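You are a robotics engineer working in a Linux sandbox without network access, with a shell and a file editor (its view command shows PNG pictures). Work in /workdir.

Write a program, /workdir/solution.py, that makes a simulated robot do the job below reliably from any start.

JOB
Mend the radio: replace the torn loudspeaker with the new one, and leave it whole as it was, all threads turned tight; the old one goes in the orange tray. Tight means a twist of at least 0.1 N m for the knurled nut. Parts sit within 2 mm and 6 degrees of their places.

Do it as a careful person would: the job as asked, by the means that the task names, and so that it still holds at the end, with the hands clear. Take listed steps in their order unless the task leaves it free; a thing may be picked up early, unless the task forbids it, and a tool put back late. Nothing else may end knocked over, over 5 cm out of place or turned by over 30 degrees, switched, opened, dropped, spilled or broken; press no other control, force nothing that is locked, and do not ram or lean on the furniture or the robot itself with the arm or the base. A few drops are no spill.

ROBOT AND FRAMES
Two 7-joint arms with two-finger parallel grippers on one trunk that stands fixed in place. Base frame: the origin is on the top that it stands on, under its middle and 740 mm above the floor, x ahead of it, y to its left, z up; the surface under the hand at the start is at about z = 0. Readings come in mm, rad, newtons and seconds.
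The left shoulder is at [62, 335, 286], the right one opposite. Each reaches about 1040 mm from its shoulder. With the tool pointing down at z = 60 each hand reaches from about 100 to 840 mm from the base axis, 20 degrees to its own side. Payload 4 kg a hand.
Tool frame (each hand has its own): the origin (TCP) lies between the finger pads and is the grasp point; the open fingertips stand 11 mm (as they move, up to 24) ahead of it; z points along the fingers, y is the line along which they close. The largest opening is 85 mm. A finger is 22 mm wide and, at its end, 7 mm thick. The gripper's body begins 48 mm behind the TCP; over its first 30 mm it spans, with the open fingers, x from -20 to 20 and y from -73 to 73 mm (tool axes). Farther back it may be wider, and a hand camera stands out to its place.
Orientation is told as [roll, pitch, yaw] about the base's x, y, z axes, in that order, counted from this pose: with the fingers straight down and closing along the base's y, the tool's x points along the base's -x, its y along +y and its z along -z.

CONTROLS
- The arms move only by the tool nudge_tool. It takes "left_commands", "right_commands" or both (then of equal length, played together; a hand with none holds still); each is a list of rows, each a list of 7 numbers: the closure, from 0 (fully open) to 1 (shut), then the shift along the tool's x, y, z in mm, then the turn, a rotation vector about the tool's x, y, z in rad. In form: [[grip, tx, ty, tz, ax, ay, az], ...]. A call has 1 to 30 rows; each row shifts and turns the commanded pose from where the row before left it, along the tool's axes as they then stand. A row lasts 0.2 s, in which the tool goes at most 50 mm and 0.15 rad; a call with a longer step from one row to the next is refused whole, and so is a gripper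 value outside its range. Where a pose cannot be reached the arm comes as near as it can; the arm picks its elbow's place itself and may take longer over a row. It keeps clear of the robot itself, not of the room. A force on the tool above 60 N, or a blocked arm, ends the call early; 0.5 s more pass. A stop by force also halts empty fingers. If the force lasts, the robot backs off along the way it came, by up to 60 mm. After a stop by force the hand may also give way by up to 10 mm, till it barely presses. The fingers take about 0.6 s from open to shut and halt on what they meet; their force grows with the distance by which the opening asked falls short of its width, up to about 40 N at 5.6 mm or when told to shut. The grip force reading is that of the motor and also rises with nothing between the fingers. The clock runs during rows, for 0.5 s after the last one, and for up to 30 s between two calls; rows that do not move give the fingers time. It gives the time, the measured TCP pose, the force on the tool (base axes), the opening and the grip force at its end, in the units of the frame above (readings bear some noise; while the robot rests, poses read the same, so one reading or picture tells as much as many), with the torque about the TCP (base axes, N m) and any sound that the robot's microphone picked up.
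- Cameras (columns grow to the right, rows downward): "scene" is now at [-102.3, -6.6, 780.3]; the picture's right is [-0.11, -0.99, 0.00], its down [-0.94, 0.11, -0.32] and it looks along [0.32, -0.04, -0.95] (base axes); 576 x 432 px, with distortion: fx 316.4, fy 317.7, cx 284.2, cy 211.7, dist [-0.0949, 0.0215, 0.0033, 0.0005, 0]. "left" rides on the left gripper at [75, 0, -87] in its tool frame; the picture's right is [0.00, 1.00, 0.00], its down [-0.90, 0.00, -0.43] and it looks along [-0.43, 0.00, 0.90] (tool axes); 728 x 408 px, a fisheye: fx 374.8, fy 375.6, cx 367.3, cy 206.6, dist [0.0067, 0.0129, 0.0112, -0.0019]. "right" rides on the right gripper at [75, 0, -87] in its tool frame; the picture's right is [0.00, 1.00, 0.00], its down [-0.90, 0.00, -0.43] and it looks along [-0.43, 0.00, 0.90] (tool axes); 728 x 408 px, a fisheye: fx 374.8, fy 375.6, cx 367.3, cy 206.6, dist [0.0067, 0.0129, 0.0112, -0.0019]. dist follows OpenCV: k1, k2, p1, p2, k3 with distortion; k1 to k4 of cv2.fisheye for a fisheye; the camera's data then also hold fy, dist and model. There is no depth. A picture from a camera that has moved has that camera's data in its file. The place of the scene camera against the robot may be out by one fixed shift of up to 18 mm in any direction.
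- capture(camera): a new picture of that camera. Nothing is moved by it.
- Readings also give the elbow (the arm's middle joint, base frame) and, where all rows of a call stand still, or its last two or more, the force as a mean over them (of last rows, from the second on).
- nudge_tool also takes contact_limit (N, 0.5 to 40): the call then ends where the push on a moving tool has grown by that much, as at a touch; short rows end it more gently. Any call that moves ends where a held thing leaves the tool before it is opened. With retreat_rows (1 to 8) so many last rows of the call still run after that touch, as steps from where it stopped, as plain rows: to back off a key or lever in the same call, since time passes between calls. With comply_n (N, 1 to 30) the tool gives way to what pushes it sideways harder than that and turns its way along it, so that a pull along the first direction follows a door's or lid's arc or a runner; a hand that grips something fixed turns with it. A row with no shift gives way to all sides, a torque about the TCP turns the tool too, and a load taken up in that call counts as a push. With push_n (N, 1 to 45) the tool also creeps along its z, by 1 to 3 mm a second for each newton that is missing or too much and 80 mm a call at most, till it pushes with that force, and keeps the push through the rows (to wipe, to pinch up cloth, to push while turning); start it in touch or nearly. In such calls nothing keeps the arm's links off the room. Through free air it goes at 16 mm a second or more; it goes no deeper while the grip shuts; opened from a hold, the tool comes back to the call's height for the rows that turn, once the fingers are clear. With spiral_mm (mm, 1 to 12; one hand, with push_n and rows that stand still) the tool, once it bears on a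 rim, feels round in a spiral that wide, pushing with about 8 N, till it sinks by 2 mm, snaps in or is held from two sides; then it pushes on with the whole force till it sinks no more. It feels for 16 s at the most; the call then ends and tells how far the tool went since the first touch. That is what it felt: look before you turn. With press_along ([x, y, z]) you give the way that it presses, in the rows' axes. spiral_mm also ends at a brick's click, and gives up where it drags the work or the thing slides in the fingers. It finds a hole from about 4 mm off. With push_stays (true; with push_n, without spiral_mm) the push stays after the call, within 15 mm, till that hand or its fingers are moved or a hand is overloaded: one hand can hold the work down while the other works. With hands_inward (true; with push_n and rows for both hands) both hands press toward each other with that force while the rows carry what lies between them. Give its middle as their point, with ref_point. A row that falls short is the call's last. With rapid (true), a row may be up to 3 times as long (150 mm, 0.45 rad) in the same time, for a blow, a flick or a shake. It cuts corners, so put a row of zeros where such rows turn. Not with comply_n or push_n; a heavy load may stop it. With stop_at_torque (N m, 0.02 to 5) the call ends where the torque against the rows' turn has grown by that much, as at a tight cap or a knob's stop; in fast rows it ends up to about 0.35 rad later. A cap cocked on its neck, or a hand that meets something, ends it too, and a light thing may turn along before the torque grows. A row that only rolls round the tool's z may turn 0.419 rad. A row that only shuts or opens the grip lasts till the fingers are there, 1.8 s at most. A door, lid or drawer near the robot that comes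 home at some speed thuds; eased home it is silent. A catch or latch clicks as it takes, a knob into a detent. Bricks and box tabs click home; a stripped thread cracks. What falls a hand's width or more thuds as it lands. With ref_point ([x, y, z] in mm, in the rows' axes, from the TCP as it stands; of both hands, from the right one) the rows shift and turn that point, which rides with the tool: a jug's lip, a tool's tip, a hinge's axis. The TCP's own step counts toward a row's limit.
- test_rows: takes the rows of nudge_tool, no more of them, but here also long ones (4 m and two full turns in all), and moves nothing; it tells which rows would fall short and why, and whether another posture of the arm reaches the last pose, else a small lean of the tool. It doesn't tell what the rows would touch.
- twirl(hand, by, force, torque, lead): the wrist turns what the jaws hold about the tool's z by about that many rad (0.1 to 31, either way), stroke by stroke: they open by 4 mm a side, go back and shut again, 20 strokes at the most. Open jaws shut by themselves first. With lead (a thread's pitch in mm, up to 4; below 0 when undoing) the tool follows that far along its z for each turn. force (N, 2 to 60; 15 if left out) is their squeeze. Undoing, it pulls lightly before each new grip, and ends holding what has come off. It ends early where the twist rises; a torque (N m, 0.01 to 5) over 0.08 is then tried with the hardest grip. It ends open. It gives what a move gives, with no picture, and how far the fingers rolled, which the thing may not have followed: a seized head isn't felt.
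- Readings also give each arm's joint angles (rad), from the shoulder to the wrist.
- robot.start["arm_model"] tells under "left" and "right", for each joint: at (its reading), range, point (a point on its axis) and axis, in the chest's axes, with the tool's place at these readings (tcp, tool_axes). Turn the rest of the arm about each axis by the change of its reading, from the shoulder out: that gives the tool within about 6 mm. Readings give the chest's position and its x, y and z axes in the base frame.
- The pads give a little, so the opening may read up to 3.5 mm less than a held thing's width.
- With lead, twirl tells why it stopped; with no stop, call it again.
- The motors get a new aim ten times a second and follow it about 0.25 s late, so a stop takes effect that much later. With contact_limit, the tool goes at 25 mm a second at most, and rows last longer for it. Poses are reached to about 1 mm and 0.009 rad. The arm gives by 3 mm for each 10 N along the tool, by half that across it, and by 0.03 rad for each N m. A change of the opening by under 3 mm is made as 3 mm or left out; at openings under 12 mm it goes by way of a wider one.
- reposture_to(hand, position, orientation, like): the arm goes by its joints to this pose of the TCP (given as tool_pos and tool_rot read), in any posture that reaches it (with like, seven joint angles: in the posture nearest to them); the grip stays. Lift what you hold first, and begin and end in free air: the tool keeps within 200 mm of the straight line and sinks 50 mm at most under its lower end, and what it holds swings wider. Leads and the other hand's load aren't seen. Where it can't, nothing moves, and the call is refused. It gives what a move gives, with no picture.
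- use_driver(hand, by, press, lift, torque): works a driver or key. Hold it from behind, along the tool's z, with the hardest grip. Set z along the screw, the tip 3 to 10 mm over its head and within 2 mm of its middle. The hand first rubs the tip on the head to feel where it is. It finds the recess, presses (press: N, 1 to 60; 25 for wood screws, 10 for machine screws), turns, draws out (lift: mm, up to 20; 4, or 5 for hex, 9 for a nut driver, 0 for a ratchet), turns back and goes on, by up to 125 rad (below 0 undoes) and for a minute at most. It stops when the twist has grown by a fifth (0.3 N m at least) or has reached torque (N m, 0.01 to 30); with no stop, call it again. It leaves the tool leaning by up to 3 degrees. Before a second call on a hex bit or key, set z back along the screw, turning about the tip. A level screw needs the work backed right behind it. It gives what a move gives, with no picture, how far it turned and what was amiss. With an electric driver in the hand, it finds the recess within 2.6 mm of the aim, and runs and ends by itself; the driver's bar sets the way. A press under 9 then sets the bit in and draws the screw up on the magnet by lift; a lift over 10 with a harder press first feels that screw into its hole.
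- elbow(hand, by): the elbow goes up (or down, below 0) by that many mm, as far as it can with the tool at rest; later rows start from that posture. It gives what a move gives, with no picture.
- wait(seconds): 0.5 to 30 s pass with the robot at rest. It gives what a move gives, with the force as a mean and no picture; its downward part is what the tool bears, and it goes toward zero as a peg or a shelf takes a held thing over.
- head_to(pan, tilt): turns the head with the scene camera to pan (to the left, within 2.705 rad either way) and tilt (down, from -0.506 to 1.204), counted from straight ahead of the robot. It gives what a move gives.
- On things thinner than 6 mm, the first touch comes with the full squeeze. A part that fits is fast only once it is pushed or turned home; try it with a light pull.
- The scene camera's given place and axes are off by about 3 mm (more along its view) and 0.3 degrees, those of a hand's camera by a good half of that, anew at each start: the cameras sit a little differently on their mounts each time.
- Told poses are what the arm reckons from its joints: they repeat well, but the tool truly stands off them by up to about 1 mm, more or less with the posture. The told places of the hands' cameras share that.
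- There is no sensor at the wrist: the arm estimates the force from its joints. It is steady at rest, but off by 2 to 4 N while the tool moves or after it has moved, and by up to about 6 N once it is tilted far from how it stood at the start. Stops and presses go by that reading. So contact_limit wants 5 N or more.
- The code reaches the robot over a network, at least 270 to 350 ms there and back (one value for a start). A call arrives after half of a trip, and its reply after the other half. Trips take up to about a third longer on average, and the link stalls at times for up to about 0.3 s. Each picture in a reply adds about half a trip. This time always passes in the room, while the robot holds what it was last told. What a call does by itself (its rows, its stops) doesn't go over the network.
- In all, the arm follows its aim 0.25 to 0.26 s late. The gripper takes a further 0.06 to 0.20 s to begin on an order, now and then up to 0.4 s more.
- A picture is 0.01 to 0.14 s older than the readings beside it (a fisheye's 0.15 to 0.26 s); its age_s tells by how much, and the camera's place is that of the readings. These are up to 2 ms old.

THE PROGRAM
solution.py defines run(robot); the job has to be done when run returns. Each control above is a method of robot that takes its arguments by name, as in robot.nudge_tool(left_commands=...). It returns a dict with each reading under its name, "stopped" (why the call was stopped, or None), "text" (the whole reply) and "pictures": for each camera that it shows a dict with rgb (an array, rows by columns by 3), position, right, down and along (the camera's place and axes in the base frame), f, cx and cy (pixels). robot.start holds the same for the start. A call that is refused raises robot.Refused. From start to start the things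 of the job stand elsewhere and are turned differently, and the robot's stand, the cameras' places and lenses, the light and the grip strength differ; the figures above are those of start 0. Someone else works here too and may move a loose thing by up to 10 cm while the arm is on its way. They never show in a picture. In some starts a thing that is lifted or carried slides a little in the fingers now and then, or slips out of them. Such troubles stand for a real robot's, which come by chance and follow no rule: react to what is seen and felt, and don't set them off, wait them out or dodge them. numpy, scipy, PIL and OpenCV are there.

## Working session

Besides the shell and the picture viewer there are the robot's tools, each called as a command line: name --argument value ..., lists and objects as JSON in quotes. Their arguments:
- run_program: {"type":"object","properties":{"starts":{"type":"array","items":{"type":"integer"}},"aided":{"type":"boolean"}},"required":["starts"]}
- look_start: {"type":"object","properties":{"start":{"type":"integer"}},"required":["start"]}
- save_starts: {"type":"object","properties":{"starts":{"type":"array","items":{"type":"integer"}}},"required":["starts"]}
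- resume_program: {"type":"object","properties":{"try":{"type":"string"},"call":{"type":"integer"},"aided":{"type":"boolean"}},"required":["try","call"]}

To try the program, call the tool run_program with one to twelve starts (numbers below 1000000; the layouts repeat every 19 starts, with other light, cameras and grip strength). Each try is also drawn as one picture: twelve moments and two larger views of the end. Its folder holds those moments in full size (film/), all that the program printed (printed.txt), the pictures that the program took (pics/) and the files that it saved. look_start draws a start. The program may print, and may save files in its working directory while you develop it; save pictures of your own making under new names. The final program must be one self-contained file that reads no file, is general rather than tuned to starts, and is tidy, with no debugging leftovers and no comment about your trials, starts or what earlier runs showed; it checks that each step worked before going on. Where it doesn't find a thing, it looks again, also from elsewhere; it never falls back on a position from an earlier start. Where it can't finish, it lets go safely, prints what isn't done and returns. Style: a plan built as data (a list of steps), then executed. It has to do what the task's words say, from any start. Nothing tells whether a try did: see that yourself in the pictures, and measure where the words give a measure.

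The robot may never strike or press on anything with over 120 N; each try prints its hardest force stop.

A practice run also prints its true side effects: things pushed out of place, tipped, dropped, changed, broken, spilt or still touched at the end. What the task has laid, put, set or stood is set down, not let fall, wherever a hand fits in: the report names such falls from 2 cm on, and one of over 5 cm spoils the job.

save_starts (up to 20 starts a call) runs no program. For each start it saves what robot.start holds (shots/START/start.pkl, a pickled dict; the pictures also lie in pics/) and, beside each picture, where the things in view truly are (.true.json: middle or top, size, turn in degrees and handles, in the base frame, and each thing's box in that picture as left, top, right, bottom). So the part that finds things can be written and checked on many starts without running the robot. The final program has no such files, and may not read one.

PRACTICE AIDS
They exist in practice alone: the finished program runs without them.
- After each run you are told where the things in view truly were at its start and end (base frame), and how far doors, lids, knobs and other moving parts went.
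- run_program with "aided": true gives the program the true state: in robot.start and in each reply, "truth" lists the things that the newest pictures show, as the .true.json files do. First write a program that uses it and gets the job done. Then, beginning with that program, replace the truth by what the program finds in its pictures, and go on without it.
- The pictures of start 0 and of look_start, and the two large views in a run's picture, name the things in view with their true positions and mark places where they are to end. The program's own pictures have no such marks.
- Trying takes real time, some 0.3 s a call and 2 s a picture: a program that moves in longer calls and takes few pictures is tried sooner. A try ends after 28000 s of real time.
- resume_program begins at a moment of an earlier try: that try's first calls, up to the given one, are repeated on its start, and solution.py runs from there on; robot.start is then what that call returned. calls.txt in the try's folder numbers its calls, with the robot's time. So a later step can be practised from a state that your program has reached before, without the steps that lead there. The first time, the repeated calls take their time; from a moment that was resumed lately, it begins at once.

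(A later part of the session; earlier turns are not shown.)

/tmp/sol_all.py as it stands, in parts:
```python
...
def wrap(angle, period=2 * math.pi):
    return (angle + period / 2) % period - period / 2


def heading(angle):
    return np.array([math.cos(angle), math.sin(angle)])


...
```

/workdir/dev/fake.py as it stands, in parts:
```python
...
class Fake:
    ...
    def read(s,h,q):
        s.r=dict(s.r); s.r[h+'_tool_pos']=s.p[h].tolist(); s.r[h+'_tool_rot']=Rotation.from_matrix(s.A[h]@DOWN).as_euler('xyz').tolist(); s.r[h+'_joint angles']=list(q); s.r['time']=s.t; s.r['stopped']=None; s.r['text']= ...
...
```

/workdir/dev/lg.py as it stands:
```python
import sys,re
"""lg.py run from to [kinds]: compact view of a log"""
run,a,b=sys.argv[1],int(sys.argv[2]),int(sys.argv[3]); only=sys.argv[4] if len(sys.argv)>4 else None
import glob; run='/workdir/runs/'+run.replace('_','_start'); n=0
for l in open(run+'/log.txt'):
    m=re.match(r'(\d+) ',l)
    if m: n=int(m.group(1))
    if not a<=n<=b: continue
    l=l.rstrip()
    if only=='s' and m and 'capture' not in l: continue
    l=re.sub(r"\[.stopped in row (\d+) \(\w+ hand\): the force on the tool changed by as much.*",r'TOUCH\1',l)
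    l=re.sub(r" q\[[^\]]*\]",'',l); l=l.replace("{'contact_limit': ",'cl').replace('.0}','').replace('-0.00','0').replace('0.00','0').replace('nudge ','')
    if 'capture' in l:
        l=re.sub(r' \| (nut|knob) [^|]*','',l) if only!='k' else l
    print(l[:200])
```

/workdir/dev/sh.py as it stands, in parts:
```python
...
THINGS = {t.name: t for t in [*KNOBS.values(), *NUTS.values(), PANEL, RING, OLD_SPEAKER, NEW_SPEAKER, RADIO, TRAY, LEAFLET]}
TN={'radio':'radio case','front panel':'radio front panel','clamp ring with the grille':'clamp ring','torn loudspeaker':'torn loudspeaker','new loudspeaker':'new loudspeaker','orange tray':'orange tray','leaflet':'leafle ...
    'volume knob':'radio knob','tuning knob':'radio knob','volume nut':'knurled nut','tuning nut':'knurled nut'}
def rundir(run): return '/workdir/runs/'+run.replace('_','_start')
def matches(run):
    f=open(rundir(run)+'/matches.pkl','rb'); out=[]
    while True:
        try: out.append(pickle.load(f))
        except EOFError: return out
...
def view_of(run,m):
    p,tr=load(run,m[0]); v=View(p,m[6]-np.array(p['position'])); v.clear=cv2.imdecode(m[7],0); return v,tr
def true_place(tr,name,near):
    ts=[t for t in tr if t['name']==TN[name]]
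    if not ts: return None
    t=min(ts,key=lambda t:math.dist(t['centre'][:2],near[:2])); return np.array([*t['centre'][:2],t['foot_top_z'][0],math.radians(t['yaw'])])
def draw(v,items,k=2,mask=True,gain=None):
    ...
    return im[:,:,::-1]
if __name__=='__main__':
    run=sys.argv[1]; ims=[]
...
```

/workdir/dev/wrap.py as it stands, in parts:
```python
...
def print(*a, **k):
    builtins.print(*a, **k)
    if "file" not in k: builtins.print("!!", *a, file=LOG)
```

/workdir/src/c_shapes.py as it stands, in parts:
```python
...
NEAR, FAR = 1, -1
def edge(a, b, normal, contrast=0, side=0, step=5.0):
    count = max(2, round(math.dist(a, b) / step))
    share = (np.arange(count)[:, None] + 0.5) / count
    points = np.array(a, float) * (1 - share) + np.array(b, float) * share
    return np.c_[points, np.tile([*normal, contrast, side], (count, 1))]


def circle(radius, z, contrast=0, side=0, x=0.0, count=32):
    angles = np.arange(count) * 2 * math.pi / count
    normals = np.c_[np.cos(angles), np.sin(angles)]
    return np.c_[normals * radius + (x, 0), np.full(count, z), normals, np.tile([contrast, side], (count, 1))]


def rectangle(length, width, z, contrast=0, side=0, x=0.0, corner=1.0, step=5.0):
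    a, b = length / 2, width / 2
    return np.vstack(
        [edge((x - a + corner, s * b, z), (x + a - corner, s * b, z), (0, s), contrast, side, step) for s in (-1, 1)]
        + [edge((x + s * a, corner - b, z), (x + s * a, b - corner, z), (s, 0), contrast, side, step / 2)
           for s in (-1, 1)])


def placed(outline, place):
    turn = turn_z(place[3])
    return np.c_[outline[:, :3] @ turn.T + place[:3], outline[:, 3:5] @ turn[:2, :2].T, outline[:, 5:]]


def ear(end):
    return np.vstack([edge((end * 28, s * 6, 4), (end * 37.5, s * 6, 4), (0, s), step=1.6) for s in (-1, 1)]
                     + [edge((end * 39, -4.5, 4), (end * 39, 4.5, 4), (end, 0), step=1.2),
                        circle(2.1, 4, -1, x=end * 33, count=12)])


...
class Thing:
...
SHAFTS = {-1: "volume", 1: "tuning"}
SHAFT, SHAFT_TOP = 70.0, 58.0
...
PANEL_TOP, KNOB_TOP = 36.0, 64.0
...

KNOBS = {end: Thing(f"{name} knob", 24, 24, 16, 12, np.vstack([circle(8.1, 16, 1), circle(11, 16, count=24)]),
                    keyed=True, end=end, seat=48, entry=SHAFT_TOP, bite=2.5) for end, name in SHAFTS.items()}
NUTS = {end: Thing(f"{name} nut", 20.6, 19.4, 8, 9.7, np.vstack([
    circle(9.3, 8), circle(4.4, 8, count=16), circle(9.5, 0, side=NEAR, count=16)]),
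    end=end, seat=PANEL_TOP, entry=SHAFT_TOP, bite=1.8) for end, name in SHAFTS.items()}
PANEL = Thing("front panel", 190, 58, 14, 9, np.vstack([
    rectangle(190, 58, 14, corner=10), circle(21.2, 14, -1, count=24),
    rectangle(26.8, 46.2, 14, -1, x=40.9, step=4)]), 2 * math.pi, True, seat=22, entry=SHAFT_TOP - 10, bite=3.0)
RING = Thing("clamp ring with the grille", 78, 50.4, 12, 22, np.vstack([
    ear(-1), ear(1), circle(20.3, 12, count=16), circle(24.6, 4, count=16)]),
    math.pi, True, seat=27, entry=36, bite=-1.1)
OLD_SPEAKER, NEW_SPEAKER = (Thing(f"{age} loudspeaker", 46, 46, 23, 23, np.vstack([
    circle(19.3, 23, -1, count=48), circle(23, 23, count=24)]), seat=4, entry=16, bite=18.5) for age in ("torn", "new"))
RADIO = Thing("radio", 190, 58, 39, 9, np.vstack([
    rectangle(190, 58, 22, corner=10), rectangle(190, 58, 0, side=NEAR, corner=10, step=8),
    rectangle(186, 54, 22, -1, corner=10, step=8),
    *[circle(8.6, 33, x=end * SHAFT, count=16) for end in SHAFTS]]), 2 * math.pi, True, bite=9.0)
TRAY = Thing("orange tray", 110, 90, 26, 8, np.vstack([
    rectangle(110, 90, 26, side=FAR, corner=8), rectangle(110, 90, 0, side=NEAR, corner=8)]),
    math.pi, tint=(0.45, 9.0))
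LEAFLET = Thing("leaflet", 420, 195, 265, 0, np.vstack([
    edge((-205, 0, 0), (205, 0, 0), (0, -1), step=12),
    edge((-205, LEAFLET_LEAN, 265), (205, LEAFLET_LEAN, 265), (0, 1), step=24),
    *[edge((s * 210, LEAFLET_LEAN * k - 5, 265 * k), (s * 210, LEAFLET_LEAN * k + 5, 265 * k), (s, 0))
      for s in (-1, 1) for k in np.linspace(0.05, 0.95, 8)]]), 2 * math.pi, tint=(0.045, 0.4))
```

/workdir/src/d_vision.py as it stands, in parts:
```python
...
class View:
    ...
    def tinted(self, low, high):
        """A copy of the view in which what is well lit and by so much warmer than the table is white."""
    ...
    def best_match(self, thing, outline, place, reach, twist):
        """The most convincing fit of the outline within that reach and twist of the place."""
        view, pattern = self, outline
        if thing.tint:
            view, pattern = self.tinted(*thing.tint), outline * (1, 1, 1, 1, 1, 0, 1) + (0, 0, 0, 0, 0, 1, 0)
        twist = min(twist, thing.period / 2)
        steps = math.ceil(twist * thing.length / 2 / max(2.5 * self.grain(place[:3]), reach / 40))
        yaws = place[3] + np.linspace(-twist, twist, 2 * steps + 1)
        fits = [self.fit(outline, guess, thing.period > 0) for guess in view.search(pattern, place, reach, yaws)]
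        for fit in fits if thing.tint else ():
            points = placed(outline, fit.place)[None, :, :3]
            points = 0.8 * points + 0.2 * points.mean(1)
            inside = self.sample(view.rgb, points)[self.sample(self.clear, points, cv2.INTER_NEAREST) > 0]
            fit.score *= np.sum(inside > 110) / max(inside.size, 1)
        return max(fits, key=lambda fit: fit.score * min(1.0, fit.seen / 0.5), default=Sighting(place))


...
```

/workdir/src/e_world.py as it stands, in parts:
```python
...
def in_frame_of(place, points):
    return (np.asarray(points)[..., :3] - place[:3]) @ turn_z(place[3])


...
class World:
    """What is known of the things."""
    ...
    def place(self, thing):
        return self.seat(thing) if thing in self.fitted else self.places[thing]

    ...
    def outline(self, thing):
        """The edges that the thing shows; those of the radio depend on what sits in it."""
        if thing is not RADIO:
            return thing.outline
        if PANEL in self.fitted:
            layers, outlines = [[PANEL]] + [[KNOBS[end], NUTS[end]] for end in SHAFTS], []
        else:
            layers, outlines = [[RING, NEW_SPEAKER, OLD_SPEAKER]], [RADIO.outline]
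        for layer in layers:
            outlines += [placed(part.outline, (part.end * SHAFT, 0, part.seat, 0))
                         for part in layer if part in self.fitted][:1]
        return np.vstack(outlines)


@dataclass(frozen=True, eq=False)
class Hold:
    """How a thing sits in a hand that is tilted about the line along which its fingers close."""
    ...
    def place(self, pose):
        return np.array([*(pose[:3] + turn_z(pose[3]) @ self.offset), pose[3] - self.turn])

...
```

```bash
cd /workdir; python3 dev/lg.py 025_1 284 335 | sed -E 's/\| (knob|tray|panel)[^|]*//g' | cut -c1-170; python3 dev/lg.py 025_15 225 270 | sed -E 's/\| (knob|tray|panel|grille|ring)[^|]*//g'| cut -c1-250
```

```text
284 t820 r 10r cl16 [113.4 60.4 79.1 0 0 -1.57] F[-1.3 -0.7 -0.5] Mz-0.02 w45.6
285 t822 r 7r  [196.8 0.4 111.4 0 0 -1.56] F[-1.5 0.2 0.8] Mz0.14 w45.6
286 capture right case 197,-1 z0 y-89 | loudspeaker 196,-1 z70 y80 | ring 99,-90 z0 y-105 | grille 99,-90 z1 y-105 | loudspeaker 1
    see new loudspeaker r6 guess [196.8 -0.0 70.8 -3.92] -> [196.6 0.1 70.8 -3.92] (-224.7) score 0.52 seen 0.92
    see radio r9 guess [196.8 -0.0 0.0 -1.56] -> [196.3 -0.6 0.0 -1.56] (-89.5) score 0.67 seen 0.35
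287 t824 r 5r  [196.5 -0.4 59.2 0 0 -1.56] F[-1.1 -0.1 0.4] Mz0.19 w45.6
288 t828 r 12r cl6 [196.9 0.2 44.6 0 0 -1.57] F[-2.3 -0.9 0.8] Mz0.14 w45.6 TOUCH12
289 t829 r 1r  [196.8 0.2 44.5 0 0 -1.57] F[-2.2 -0.6 -0.2] Mz0.14 w57.3
290 t830 r 2r  [196.6 -0.5 112.2 0 0.01 -1.57] F[-1.0 -0.5 -1.6] Mz0.10 w57.3
== 14 put back the clamp ring with the grille (after call 290, t 830)
291 t832 r 4r  [196.1 0.2 239.1 0 0 -1.57] F[-1.1 -0.3 -0.7] Mz0.06 w30.4
292 t836 repos r 0r  [359.9 -320.5 420.2 0 0 -2.62] F[0.1 -0.3 -0.4] Mz0.01 w30.4
293 t841 l 17r  [100.3 -91.0 60.7 0 0 1.31] F[1.9 0.0 -0.6] Mz0.33 w62.4
294 capture left case 197,-1 z0 y-89 | loudspeaker 196,-1 z4 y80 | ring 99,-90 z0 y-105 | grille 99,-90 z1 y-105 | loudspeaker 146
    see clamp ring with the grille r9 guess [99.3 -90.5 0.0 -1.83] -> [97.9 -90.6 0.0 -1.83] (-105.0) score 0.69 seen 1.00
295 t846 l 14r cl6 [97.8 -90.0 19.2 0 -0.01 1.31] F[0.9 0.7 1.1] Mz0.29 w62.4 TOUCH14
296 t848 l 4r {'push_n': 4 [97.2 -91.0 21.7 0 0 1.31] F[1.0 1.1 5.1] Mz0.14 w50.3
297 t849 l 1r  [97.2 -91.1 21.7 0 0 1.31] F[1.2 0.8 4.7] Mz0.17 w50.3
298 t852 l 9r cl16 [96.2 -90.9 57.0 0 0 1.31] F[0.7 0.3 -2.1] Mz0.21 w50.3
299 t855 l 10r  [196.9 -0.5 93.3 0.01 0 1.58] F[1.5 0.5 -1.8] Mz0.13 w50.3
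300 capture left case 197,-1 z0 y-89 | loudspeaker 196,-1 z4 y80 | ring 197,0 z72 y-90 | grille 196,1 z73 y-89 | loudspeaker 146,-
    see clamp ring with the grille r6 guess [196.9 0.2 71.6 -1.56] -> [195.8 0.2 71.6 -1.57] (-89.7) score 0.70 seen 0.98
    see radio r9 guess [196.3 -0.6 0.0 -1.56] -> [195.7 6.3 0.0 -1.56] (-89.6) score 0.46 seen 0.27
301 t858 l 4r  [196.5 5.6 60.3 0 0 1.58] F[1.8 0.2 -0.7] Mz0.27 w50.3
302 t860 l 10r cl6 [196.1 5.0 57.1 0 0 1.58] F[0.1 0.8 0.0] Mz0.27 w48.8 TOUCH7
303 t862 l 9r cl6 [197.4 6.1 56.9 0 0 1.59] F[0.4 0.8 -0.3] Mz0.28 w48.8 TOUCH5
304 t863 l 2r  [197.1 5.6 92.7 0 0 1.59] F[2.1 -0.4 -1.3] Mz0.16 w48.8
305 t864 l 1r  [197.3 5.9 92.3 0.01 0 1.58] F[2.2 -0.2 -1.8] Mz0.23 w48.8
306 capture left case 197,-1 z0 y-89 | loudspeaker 196,-1 z4 y80 | ring 198,7 z24 y-89 TILT9 | grille 197,7 z67 y-89 TILT3 | louds
    see clamp ring with the grille r6 guess [196.2 6.6 70.6 -1.57] -> [189.8 -0.3 70.6 -1.52] (-87.2) score 0.25 seen 0.90
!! While trying to put back the clamp ring with the grille: the clamp ring with the grille has shifted in the fingers.
307 t868 l 10r  [100.4 -90.4 61.3 0 0 1.31] F[0.8 0.0 -0.5] Mz0.19 w48.8
308 t871 l 14r cl6 [100.2 -91.8 23.8 0 0 1.31] F[1.1 0.2 -0.4] Mz0.29 w48.8 TOUCH14
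309 t873 l 7r cl6 [100.4 -90.6 23.8 0 0 1.31] F[1.2 0.5 -0.5] Mz0.18 w48.8 TOUCH5
310 t874 l 1r  [100.4 -90.7 23.8 0 0 1.31] F[1.2 0.3 -1.0] Mz0.18 w61.6
311 t876 l 1r  [100.2 -90.4 61.4 0 0 1.31] F[1.8 0.5 -1.0] Mz0.11 w61.6
312 t878 l 5r  [100.9 -90.5 240.7 0.01 0 1.31] F[0.4 -0.6 -1.0] Mz0.22 w30.4
313 t881 repos l 0r  [359.4 320.5 419.9 0 0.01 2.62] F[1.2 -0.7 -0.8] Mz0.26 w30.4
314 t887 l 17r  [99.8 -91.1 61.6 0.01 0 1.31] F[1.3 0.2 -1.0] Mz0.08 w62.4
315 capture left case 197,-1 z0 y-89 | loudspeaker 196,-1 z4 y80 | ring 198,7 z24 y-89 TILT9 | grille 100,-89 z0 y-105 | loudspeak
    see clamp ring with the grille r9 guess [99.6 -89.6 0.0 -1.84] -> [99.9 -89.1 0.0 -1.85] (-106.0) score 0.19 seen 1.00
    see clamp ring with the grille r30 guess [99.6 -89.6 0.0 -1.84] -> [120.6 -82.6 0.0 -1.96] (-112.5) score 0.24 seen 1.00
    see clamp ring with the grille r120 guess [99.6 -89.6 0.0 -1.84] -> [67.1 -56.2 0.0 -1.39] (-79.7) score 0.24 seen 0.54
!! While trying to put back the clamp ring with the grille: the clamp ring with the grille is not to be seen where it was.
316 t890 l 5r  [99.6 -91.1 240.2 -0.01 0 1.31] F[1.9 0.5 -0.3] Mz0.19 w30.4
317 t894 repos l 0r  [359.8 319.8 420.7 0 0.01 2.62] F[2.1 -0.8 -1.4] Mz-0.02 w30.4
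318 t897 r 10r  [158.7 -89.0 165.0 0 0 -3.14] F[-0.5 -0.6 2.2] Mz0.14 w70.6
319 capture right case 197,-1 z0 y-89 | loudspeaker 196,-1 z4 y80 | ring 198,7 z24 y-89 TILT9 | grille 100,-89 z0 y-105 | loudspea
    see clamp ring with the grille r9 guess [99.6 -89.6 0.0 -1.84] -> [99.8 -87.6 0.0 -1.80] (-103.0) score 0.26 seen 1.00
    see clamp ring with the grille r30 guess [99.6 -89.6 0.0 -1.84] -> [100.1 -87.8 0.0 -1.61] (-92.4) score 0.25 seen 1.00
    see clamp ring with the grille r120 guess [99.6 -89.6 0.0 -1.84] -> [100.0 -87.6 0.0 -1.10] (-63.3) score 0.29 seen 1.00
320 t900 r 2r  [159.0 -90.0 240.5 0 0 -3.14] F[-2.2 -0.5 0.2] Mz0.06 w30.4
321 t905 repos r 0r  [359.7 -320.4 419.9 0 0 -2.62] F[-1.7 0.0 -0.5] Mz0.11 w30.4
322 t909 l 15r  [97.9 -149.1 165.1 0 -0.01 1.57] F[1.6 0.2 -0.8] Mz0.25 w70.6
323 capture left case 197,-1 z0 y-89 | loudspeaker 196,-1 z4 y80 | ring 198,7 z24 y-89 TILT9 | grille 100,-89 z0 y-105 | loudspeak
    see clamp ring with the grille r9 guess [99.6 -89.6 0.0 -1.84] -> [99.6 -89.7 0.0 -1.85] (-106.3) score 0.24 seen 1.00
    see clamp ring with the grille r30 guess [99.6 -89.6 0.0 -1.84] -> [99.4 -90.2 0.0 -1.55] (-88.8) score 0.22 seen 1.00
    see clamp ring with the grille r120 guess [99.6 -89.6 0.0 -1.84] -> [92.2 -132.4 0.0 -1.53] (-87.4) score 0.27 seen 0.86
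324 t912 l 2r  [97.8 -149.3 239.2 0 0.01 1.57] F[2.1 -0.1 -2.2] Mz0.16 w30.4
325 t916 repos l 0r  [359.9 320.2 419.4 0 0 2.62] F[1.4 -0.9 -1.1] Mz0.21 w30.4
326 t920 r 11r  [97.8 -90.4 166.1 0 0 -1.57] F[0.3 -0.4 0.9] Mz0.27 w70.6
327 capture right case 197,-1 z0 y-89 | loudspeaker 196,-1 z4 y80 | ring 198,7 z24 y-89 TILT9 | grille 100,-89 z0 y-105 | loudspea
    see clamp ring with the grille r9 guess [99.6 -89.6 0.0 -1.84] -> [103.9 -83.1 0.0 -1.95] (-112.0) score 0.22 seen 1.00
    see clamp ring with the grille r30 guess [99.6 -89.6 0.0 -1.84] -> [84.3 -66.7 0.0 -1.49] (-85.6) score 0.24 seen 0.66
    see clamp ring with the grille r120 guess [99.6 -89.6 0.0 -1.84] -> [41.9 -77.0 0.0 -3.24] (-185.9) score 0.32 seen 0.52
328 t922 r 2r  [98.7 -89.7 239.7 0 0 -1.57] F[-0.2 -0.6 -0.8] Mz0.08 w30.4
329 t925 repos r 0r  [359.5 -320.1 419.6 0 0 -2.62] F[-1.1 -0.4 0.8] Mz0.10 w30.4
330 t930 l 19r  [98.9 -88.8 165.9 0 0 0] F[1.1 0.2 -1.1] Mz0.11 w70.6
331 capture left case 197,-1 z0 y-89 | loudspeaker 196,-1 z4 y80 | ring 198,7 z24 y-89 TILT9 | grille 100,-89 z0 y-105 | loudspeak
    see clamp ring with the grille r9 guess [99.6 -89.6 0.0 -1.84] -> [97.1 -89.6 0.0 -1.76] (-100.9) score 0.26 seen 1.00
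    see clamp ring with the grille r30 guess [99.6 -89.6 0.0 -1.84] -> [129.2 -63.0 0.0 -1.94] (-111.3) score 0.27 seen 1.00
    see clamp ring with the grille r120 guess [99.6 -89.6 0.0 -1.84] -> [86.6 -99.8 0.0 -3.28] (-188.2) score 0.27 seen 1.00
332 t935 l 12r  [99.4 -30.1 164.3 0 0 1.57] F[1.4 0.5 -0.6] Mz0.18 w70.6
333 capture left case 197,-1 z0 y-89 | loudspeaker 196,-1 z4 y80 | ring 198,7 z24 y-89 TILT9 | grille 100,-89 z0 y-105 | loudspeak
    see clamp ring with the grille r9 guess [99.6 -89.6 0.0 -1.84] -> [98.9 -89.8 0.0 -1.94] (-111.1) score 0.24 seen 1.00
    see clamp ring with the grille r30 guess [99.6 -89.6 0.0 -1.84] -> [116.6 -117.3 0.0 -1.51] (-86.4) score 0.38 seen 0.51
!! While trying to put back the clamp ring with the grille: no hand can carry the clamp ring with the grille from where it is.
334 t938 l 2r  [99.9 -30.3 239.7 0 0 1.57] F[1.3 -0.6 -1.7] Mz0.18 w30.4
335 t941 repos l 0r  [360.0 320.4 419.7 0 0 2.62] F[1.0 0.2 -0.7] Mz0.24 w30.4
!! While trying to put back the clamp ring with the grille: no hand can carry the clamp ring with the grille from where it is.
!! FAILED at 14 put back the clamp ring with the grille call 335
225 t664 l 16r cl6 [182.2 58.2 44.4 0 0 0.94] F[-0.4 -0.3 1.5] Mz0.25 w45.2 TOUCH15
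226 t666 l 1r  [182.2 58.2 44.3 0 0 0.94] F[-0.3 -0.4 0.8] Mz0.25 w57.2
227 t667 l 1r  [181.7 57.7 84.3 0 0 0.94] F[-0.3 0.9 0.9] Mz0.04 w57.2
== 13 seat the new loudspeaker (after call 227, t 667)
228 t669 l 4r  [181.6 57.6 239.7 0 0 0.94] F[-0.1 0.4 -0.1] Mz0 w30.4
229 t673 repos l 0r  [359.7 319.8 420.3 0 0 2.62] F[-1.3 -0.1 0.1] Mz-0.03 w30.4
230 t678 r 16r  [200.0 175.1 82.1 0 0 -1.57] F[1.7 -1.1 -1.7] Mz-0.32 w58.0
231 capture right case 263,-98 z0 y-89 | loudspeaker 195,171 z0 y59 | loudspeake
    see new loudspeaker r9 guess [200.8 176.3 0.0 0] -> [195.4 172.7 0.0 0] (0.0) score 0.67 seen 1.00
232 t682 r 13r cl6 [195.4 173.0 39.3 0 0 -1.57] F[0.9 0.0 -1.7] Mz-0.05 w58.0
233 t684 r 1r  [195.7 173.1 39.7 0 0 -1.57] F[1.3 -0.8 0.1] Mz-0.01 w45.6
234 t687 r 10r cl16 [195.8 172.9 79.1 0 0 -1.58] F[-0.2 -0.8 -2.8] Mz-0.16 w45.6
235 t691 r 14r  [263.4 -98.4 112.1 0 -0.01 -1.56] F[-0.3 -0.6 -3.0] Mz-0.15 w45.6
236 capture right case 263,-98 z0 y-89 | loudspeaker 263,-100 z72 y60 | loudspea
    see new loudspeaker r6 guess [263.4 -98.9 72.4 0.01] -> [264.0 -98.1 72.4 0.01] (0.5) score 0.52 seen 0.89
    see radio r9 guess [262.8 -99.1 0.0 -1.57] -> [264.0 -104.4 0.0 -1.56] (-89.3) score 0.41 seen 0.45
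237 t694 r 5r  [263.2 -104.8 57.9 0 0 -1.57] F[-1.3 -1.9 -2.9] Mz0.07 w45.6
238 t696 r 12r cl6 [263.5 -104.6 51.5 0 -0.01 -1.56] F[-0.1 -1.0 -2.9] Mz0.07 w45.6 TOUCH9
239 t698 r 8r cl6 [263.5 -104.6 51.5 0 0 -1.56] F[0.2 -0.9 -3.5] Mz0.09 w45.6 TOUCH5
240 t700 r 3r  [262.9 -104.7 111.1 0 0 -1.56] F[1.5 -1.1 -1.8] Mz-0.09 w45.6
241 t701 r 1r  [264.3 -104.5 110.5 0 0 -1.55] F[0.9 -1.2 -2.5] Mz-0.15 w45.6
242 capture right case 263,-98 z0 y-89 | loudspeaker 264,-106 z71 y61 | loudspea
    see new loudspeaker r6 guess [264.9 -104.2 70.8 0.02] -> [264.7 -104.4 70.8 0.02] (1.1) score 0.48 seen 0.89
    see radio r9 guess [264.0 -104.4 0.0 -1.56] -> [264.1 -113.3 0.0 -1.56] (-89.5) score 0.23 seen 0.44
    see radio r30 guess [264.0 -104.4 0.0 -1.56] -> [263.9 -96.8 0.0 -1.56] (-89.4) score 0.71 seen 0.13
    see radio r120 guess [264.0 -104.4 0.0 -1.56] -> [264.9 -149.6 0.0 -4.70] (-269.1) score 0.38 seen 0.44
243 t706 r 2r  [264.0 -149.8 110.7 0 0 -1.55] F[2.8 -2.7 -0.4] Mz-0.02 w45.6
244 capture right case 263,-98 z0 y-89 | loudspeaker 264,-151 z71 y61 | loudspea
    see new loudspeaker r6 guess [264.4 -149.7 71.0 0.02] -> [264.8 -149.5 71.0 0.02] (1.1) score 0.55 seen 0.89
    see radio r9 guess [264.9 -149.6 0.0 -4.70] -> [264.8 -153.0 0.0 -4.70] (-269.5) score 0.41 seen 0.40
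245 t708 r 5r  [264.1 -154.7 65.1 0 0 -1.56] F[-0.2 -5.2 18.9] Mz-0.03 w45.6
!! While trying to seat the new loudspeaker: the right hand did not get where it was sent.
246 t709 r 1r  [263.6 -153.0 78.8 0 0 -1.56] F[1.3 -0.6 -1.4] Mz-0.15 w45.6
247 t714 r 17r  [190.5 164.5 77.8 0 -0.01 -1.56] F[-1.3 -1.9 -2.9] Mz-0.09 w45.6
248 t717 r 14r cl6 [191.7 165.0 41.7 0 0 -1.57] F[0.1 -1.3 -0.9] Mz0.09 w45.6 TOUCH13
249 t718 r 1r  [191.7 165.0 41.6 0 0 -1.57] F[0.3 -1.2 -1.7] Mz0.09 w58.4
250 t719 r 1r  [191.5 164.8 80.0 0 0.01 -1.57] F[1.6 -1.6 -1.4] Mz-0.24 w58.4
251 t721 r 4r  [191.8 165.6 239.9 0 0 -1.57] F[2.5 -1.6 -1.4] Mz-0.19 w30.4
252 t725 repos r 0r  [359.3 -320.1 420.4 0 0.01 -2.62] F[-0.1 0.5 -0.9] Mz-0.12 w30.4
253 t729 r 16r  [190.7 164.5 78.4 -0.01 -0.01 -1.57] F[0.6 0.8 -1.7] Mz-0.04 w58.4
254 capture right case 264,-112 z0 y-89 | loudspeaker 193,147 z0 y63 | loudspeak
    see new loudspeaker r9 guess [192.5 165.2 0.0 0] -> [195.6 174.5 0.0 0] (0.0) score 0.25 seen 1.00
    see new loudspeaker r30 guess [192.5 165.2 0.0 0] -> [193.9 148.1 0.0 0] (0.0) score 0.62 seen 1.00
255 t731 r 1r  [193.9 147.8 80.2 0 0 -1.57] F[-0.2 -0.7 -2.1] Mz-0.10 w58.4
256 capture right case 264,-112 z0 y-89 | loudspeaker 193,147 z0 y63 | loudspeak
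    see new loudspeaker r9 guess [193.9 148.1 0.0 0] -> [193.9 148.7 0.0 0] (0.0) score 0.63 seen 1.00
257 t735 r 12r cl6 [194.1 149.2 40.4 0 0.01 -1.57] F[-0.1 -0.4 -1.4] Mz0.02 w58.4
258 t737 r 1r  [194.3 149.4 40.9 0 0.01 -1.57] F[0.0 -0.4 -1.3] Mz0.05 w45.2
259 t740 r 10r cl16 [194.0 148.7 79.8 0 0.01 -1.57] F[1.6 2.1 -2.1] Mz-0.25 w45.2
260 t744 r 15r  [263.9 -152.7 111.9 0 0 -1.57] F[0.8 0.0 -2.1] Mz-0.04 w45.2
261 capture right case 264,-112 z0 y-89 | loudspeaker 263,-155 z71 y63 | loudspe
    see new loudspeaker r6 guess [263.9 -153.4 71.0 0] -> [264.1 -153.8 71.0 0] (0.1) score 0.45 seen 0.92
    see radio r9 guess [264.8 -153.0 0.0 -4.70] -> [265.4 -156.6 0.0 -4.70] (-269.3) score 0.19 seen 0.48
    see radio r30 guess [264.8 -153.0 0.0 -4.70] -> [265.5 -165.7 0.0 -4.70] (-269.3) score 0.42 seen 0.44
262 t746 r 1r  [264.4 -163.8 112.0 0 0 -1.56] F[0.2 -0.4 -3.0] Mz-0.07 w45.2
263 capture right case 264,-112 z0 y-89 | loudspeaker 264,-166 z71 y64 | loudspe
    see new loudspeaker r6 guess [264.7 -164.9 71.1 0.01] -> [264.9 -164.2 71.1 0.01] (0.6) score 0.51 seen 0.89
    see radio r9 guess [265.5 -165.7 0.0 -4.70] -> [265.6 -167.9 0.0 -4.70] (-269.3) score 0.36 seen 0.48
    see radio r30 guess [265.5 -165.7 0.0 -4.70] -> [265.6 -167.9 0.0 -4.70] (-269.3) score 0.36 seen 0.48
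    see radio r120 guess [265.5 -165.7 0.0 -4.70] -> [265.6 -167.9 0.0 -4.70] (-269.3) score 0.36 seen 0.48
!! While trying to seat the new loudspeaker: the radio is not to be seen where it was.
264 t753 r 11r  [266.8 -15.3 80.8 0 0 -1.05] F[0.5 -1.8 -3.6] Mz0.01 w45.2
265 t755 r 14r cl6 [266.3 -14.7 62.7 0 0 -1.05] F[0.5 -0.5 -0.6] Mz0.09 w45.2 TOUCH7
266 t757 r 10r cl6 [266.3 -14.6 62.7 0 0 -1.05] F[0.1 -0.9 -1.1] Mz-0.01 w45.2 TOUCH3
!! While trying to seat the new loudspeaker: the new loudspeaker finds no footing.
267 t758 r 1r  [266.5 -15.4 72.8 0 0 -1.05] F[0.4 -1.1 -1.5] Mz-0.09 w45.2
268 t759 r 1r  [266.7 -14.8 80.9 0 0 -1.05] F[0.4 0.1 -2.7] Mz-0.12 w45.2
269 t761 r 14r cl6 [265.8 -14.7 62.7 0 0 -1.05] F[-0.5 -1.1 -1.4] Mz0.03 w45.2 TOUCH7
270 t763 r 10r cl6 [266.6 -14.2 62.7 0 0 -1.05] F[-0.3 -1.2 -2.5] Mz-0.02 w45.2 TOUCH3
!! While trying to seat the new loudspeaker: the new loudspeaker finds no footing.
!! FAILED at 13 seat the new loudspeaker call 270
```

```bash
cd /workdir; python3 - <<'E'
p='src/c_shapes.py'; s=open(p).read()
a=s.index('KNOBS = {end'); b=s.index('LEAFLET = Thing')
s=s[:a]+'''KNOBS = {end: Thing(f"{name} knob", 24, 24, 16, 12, np.vstack([
    circle(8.1, 16, 1), circle(11.7, 14.3, side=FAR, count=24), circle(11.6, 0, side=NEAR, count=24)]),
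    keyed=True, end=end, seat=48, entry=SHAFT_TOP, bite=2.5) for end, name in SHAFTS.items()}
NUTS = {end: Thing(f"{name} nut", 20.6, 19.4, 8, 9.7, np.vstack([
    circle(9.4, 8.3), circle(4.45, 8.3, count=16), circle(9.5, 0, side=NEAR, count=16)]),
    end=end, seat=PANEL_TOP, entry=SHAFT_TOP, bite=1.8) for end, name in SHAFTS.items()}
PANEL = Thing("front panel", 190, 58, 14, 9, np.vstack([
    rectangle(190, 58, 14, corner=10), circle(21.3, 14, -1, count=24),
    rectangle(26.8, 46.2, 14, -1, x=40.9, step=4)]), 2 * math.pi, True, seat=22, entry=SHAFT_TOP - 10, bite=3.0)
RING = Thing("clamp ring with the grille", 78, 50.4, 12, 22, np.vstack([
    ear(-1), ear(1), circle(24.9, 6, side=FAR, count=24), circle(19.9, 12.3, side=NEAR, count=24)]),
    math.pi, True, seat=27, entry=36, bite=-1.1)
OLD_SPEAKER, NEW_SPEAKER = (Thing(f"{age} loudspeaker", 46, 46, 23, 23, np.vstack([
    circle(19.8, 23, -1, count=48), circle(23, 23, side=FAR, count=32)]), seat=4, entry=16, bite=18.5)
    for age in ("torn", "new"))
RADIO = Thing("radio", 190, 58, 39, 9, np.vstack([
    rectangle(190, 58, 21.8, corner=10, step=8), rectangle(190, 58, 0, side=NEAR, corner=10, step=12),
    rectangle(185.7, 53.7, 21.8, -1, corner=10, step=10), rectangle(20.3, 22.4, 20, 1, x=50, y=-2, step=3),
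    edge((-40, -20, 5.6), (-40, 20, 5.6), (1, 0), step=2),
    *[circle(radius, z, x=end * SHAFT, count=count) for end in SHAFTS for radius, z, count in ((8.15, 34, 28), (1.9, 58, 8))]]),
    2 * math.pi, True, bite=9.0)
SOCKET = np.vstack([circle(15, 10.5, count=24), *[rectangle(7.7, 3.6, 13, 1, x=end * 19, corner=0.3, step=2) for end in SHAFTS]])
TRAY = Thing("orange tray", 110, 90, 26, 8, np.vstack([
    rectangle(110, 90, 25.6, side=FAR, corner=8), rectangle(109.5, 89.5, 3, side=NEAR, corner=8)]),
    math.pi, tint=(0.45, 9.0))
TRAY_RIM = rectangle(104.4, 84.4, 25.6, -1, corner=8)
'''+s[b:]
a=s.index('def rectangle('); b=s.index('def placed(')
s=s[:a]+'''def rectangle(length, width, z, contrast=0, side=0, x=0.0, y=0.0, corner=1.0, step=5.0):
    a, b = length / 2, width / 2
    rows = [edge((corner - a, s * b, z), (a - corner, s * b, z), (0, s), contrast, side, step) for s in (-1, 1)]
    rows += [edge((s * a, corner - b, z), (s * a, b - corner, z), (s, 0), contrast, side, step / 2) for s in (-1, 1)]
    return np.vstack(rows) + (x, y, 0, 0, 0, 0, 0)


'''+s[b:]
s=s.replace("(end * 28, s * 6, 4), (end * 37.5, s * 6, 4)","(end * 28, s * 6.15, 3.8), (end * 37.5, s * 6.15, 3.8)").replace("edge((end * 39, -4.5, 4), (end * 39, 4.5, 4)","edge((end * 39.1, -4.5, 4), (end * 39.1, 4.5, 4)")
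open(p,'w').write(s)
p='src/e_world.py'; s=open(p).read()
a=s.index('        if thing is not RADIO:\n            return thing.outline'); b=s.index('@dataclass(frozen=True, eq=False)\nclass Hold')
s=s[:a]+'''        if thing is not RADIO:
            return np.vstack([TRAY.outline, TRAY_RIM]) if thing is TRAY else thing.outline
        if PANEL not in self.fitted:
            return RADIO.outline if self.fitted & {OLD_SPEAKER, NEW_SPEAKER} else np.vstack([RADIO.outline, SOCKET])
        tops = [part for end in SHAFTS for part in [part for part in (KNOBS[end], NUTS[end]) if part in self.fitted][:1]]
        return np.vstack([placed(part.outline, (part.end * SHAFT, 0, part.seat, 0)) for part in (PANEL, *tops)])


'''+s[b:]
open(p,'w').write(s)
p='src/d_vision.py'; s=open(p).read()
s=s.replace('''        view, pattern = self, outline
        if thing.tint:
            view, pattern = self.tinted(*thing.tint), outline * (1, 1, 1, 1, 1, 0, 1) + (0, 0, 0, 0, 0, 1, 0)
''','''        view, pattern, by_tint = self, outline, thing.tint and self.picture["model"] != "fisheye"
        if by_tint:
            view, pattern = self.tinted(*thing.tint), thing.outline * (1, 1, 1, 1, 1, 0, 1) + (0, 0, 0, 0, 0, 1, 0)
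''').replace("for fit in fits if thing.tint else ():","for fit in fits if by_tint else ():")
open(p,'w').write(s)
E
cat > dev/ev.py <<'E'
"""re-run logged close-up matches with the present models: error and score at the truth, best false score"""
from sh import *
import collections
def fitted_from(tr):
    f=set(); case=[t for t in tr if t['name']=='radio case']
    for t in tr:
        z=t['foot_top_z'][0]
        if not case or t['name']=='radio case': continue
        c=case[0]; pl=np.array([*c['centre'][:2],0,math.radians(c['yaw'])]); a=in_frame_of(pl,np.array(t['centre']))
        if abs(a[1])>4 or abs(a[0])>75: continue
        e=1 if a[0]>0 else -1
        if t['name']=='radio front panel' and z<25: f.add(PANEL)
        if t['name']=='radio knob' and z<51: f.add(KNOBS[e])
        if t['name']=='knurled nut' and z<38: f.add(NUTS[e])
        if 'loudspeaker' in t['name'] and z<7: f.add(OLD_SPEAKER)
        if t['name']=='clamp ring' and z<30: f|={RING,OLD_SPEAKER}
    return frozenset(f)
def cases(runs):
    for run in runs:
        done=set()
        for m in matches(run):
            if (m[0],m[1]) in done or m[4]>150: continue
            done.add((m[0],m[1])); v,tr=view_of(run,m); pl=true_place(tr,m[1],m[3])
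            if pl is None or any(t['tilt']>3 for t in tr if t['name']==TN[m[1]]): continue
            th=THINGS[m[1]]; f=fitted_from(tr); pl[2]=m[3][2]
            if m[1]=='radio' and pl[2]!=0: continue
            kind=m[1].replace('volume ','').replace('tuning ','')[:12]+(' held' if pl[2]>45 else '')+(('+panel' if PANEL in f else ' open') if th is RADIO else '')
            yield run,m,v,tr,th,World({},f).outline(th),pl,kind
if __name__=='__main__':
    rng=np.random.default_rng(0); res=collections.defaultdict(list); names=[a for a in sys.argv[1:] if '_' not in a]
    for run,m,v,tr,th,o,pl,kind in cases([a for a in sys.argv[1:] if '_' in a]):
        if names and not any(n in kind for n in names): continue
        r=v.best_match(th,o,pl+np.r_[rng.uniform(-3,3,2),0,rng.uniform(-.03,.03)],9,0.1); d=r.place-pl; fw=(pl-np.r_[v.origin,0])[:2]; fw/=np.linalg.norm(fw)
        false=[]
        for k in range(3):
            a=pl[3]+rng.choice([0,np.pi]) if th.period else rng.uniform(0,7)
            q=v.best_match(th,o,pl+np.r_[heading(a)*rng.uniform(14,70),0,rng.choice([0,np.pi])*(th.period>4)],9,0.1)
            if math.dist(q.place[:2],pl[:2])>4 and q.seen>0.2: false.append(q.score)
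        res[kind].append((r.score,r.seen,d[:2]@fw,d[0]*fw[1]-d[1]*fw[0],math.degrees(wrap(d[3],th.period or 1e-9)),max(false,default=0),f'{run}:{m[0]}'))
    for k,r in res.items():
        a=np.array([x[:6] for x in r]); print(f'{k:20s} n{len(a):3d} score min {a[:,0].min():.2f} med {np.median(a[:,0]):.2f} seen min {a[:,1].min():.2f} far {a[:,2].mean():+.1f}±{a[:,2].std():.1f} side ±{a[:,3].std():.1f} max {np.hypot(a[:,2],a[:,3]).max():.1f} yaw ±{a[:,4].std():.1f} false max {a[:,5].max():.2f}',
          'low',[(x[6],round(x[0],2),round(x[1],2)) for x in sorted(r)[:2]],'bad',[(x[6],round(x[0],2),round(float(x[2]),1)) for x in r if math.hypot(x[2],x[3])>2.8])
E
cd dev; python3 ev.py 025_0 025_1 025_7 025_15
```

```text
radio+panel          n 58 score min 0.40 med 0.68 seen min 0.52 far -0.5±1.3 side ±1.4 max 4.3 yaw ±0.3 false max 0.49 low [('025_7:34', 0.4, 0.89), ('025_7:32', 0.41, 0.97)] bad [('025_1:12', 0.45, -3.5), ('025_1:20', 0.51, -3.0), ('025_1:36', 0.63, -1.6), ('025_7:36', 0.44, 1.4), ('025_15:10', 0.73, -2.4), ('025_15:12', 0.59, -3.0), ('025_15:20', 0.58, -2.7), ('025_15:32', 0.71, -0.7), ('025_15:34', 0.66, -3.1)]
radio open           n 19 score min 0.55 med 0.76 seen min 0.34 far -0.6±0.9 side ±0.7 max 2.3 yaw ±0.3 false max 0.53 low [('025_7:181', 0.55, 0.86), ('025_7:193', 0.62, 1.0)] bad []
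orange tray          n 27 score min 0.43 med 0.58 seen min 0.50 far -0.4±1.0 side ±1.2 max 2.5 yaw ±0.3 false max 0.38 low [('025_7:208', 0.43, 1.0), ('025_7:242', 0.44, 1.0)] bad []
torn loudspe         n 11 score min 0.23 med 0.75 seen min 0.35 far -1.6±4.2 side ±1.4 max 14.6 yaw ±0.0 false max 0.29 low [('025_15:215', 0.23, 0.35), ('025_15:217', 0.47, 1.0)] bad [('025_15:215', 0.23, -14.6)]
new loudspea         n  6 score min 0.77 med 0.81 seen min 1.00 far -1.1±1.2 side ±0.4 max 2.0 yaw ±0.0 false max 0.29 low [('025_15:231', 0.77, 1.0), ('025_1:241', 0.78, 1.0)] bad []
new loudspea held    n 10 score min 0.60 med 0.67 seen min 0.84 far -1.4±0.4 side ±0.4 max 2.2 yaw ±0.0 false max 0.33 low [('025_15:236', 0.6, 0.92), ('025_15:242', 0.64, 0.92)] bad []
clamp ring w         n  1 score min 0.75 med 0.75 seen min 1.00 far -0.9±0.0 side ±0.0 max 1.2 yaw ±0.0 false max 0.29 low [('025_1:294', 0.75, 1.0)] bad []
clamp ring w held    n  1 score min 0.73 med 0.73 seen min 0.94 far +0.3±0.0 side ±0.0 max 1.2 yaw ±0.0 false max 0.45 low [('025_1:300', 0.73, 0.94)] bad []
```

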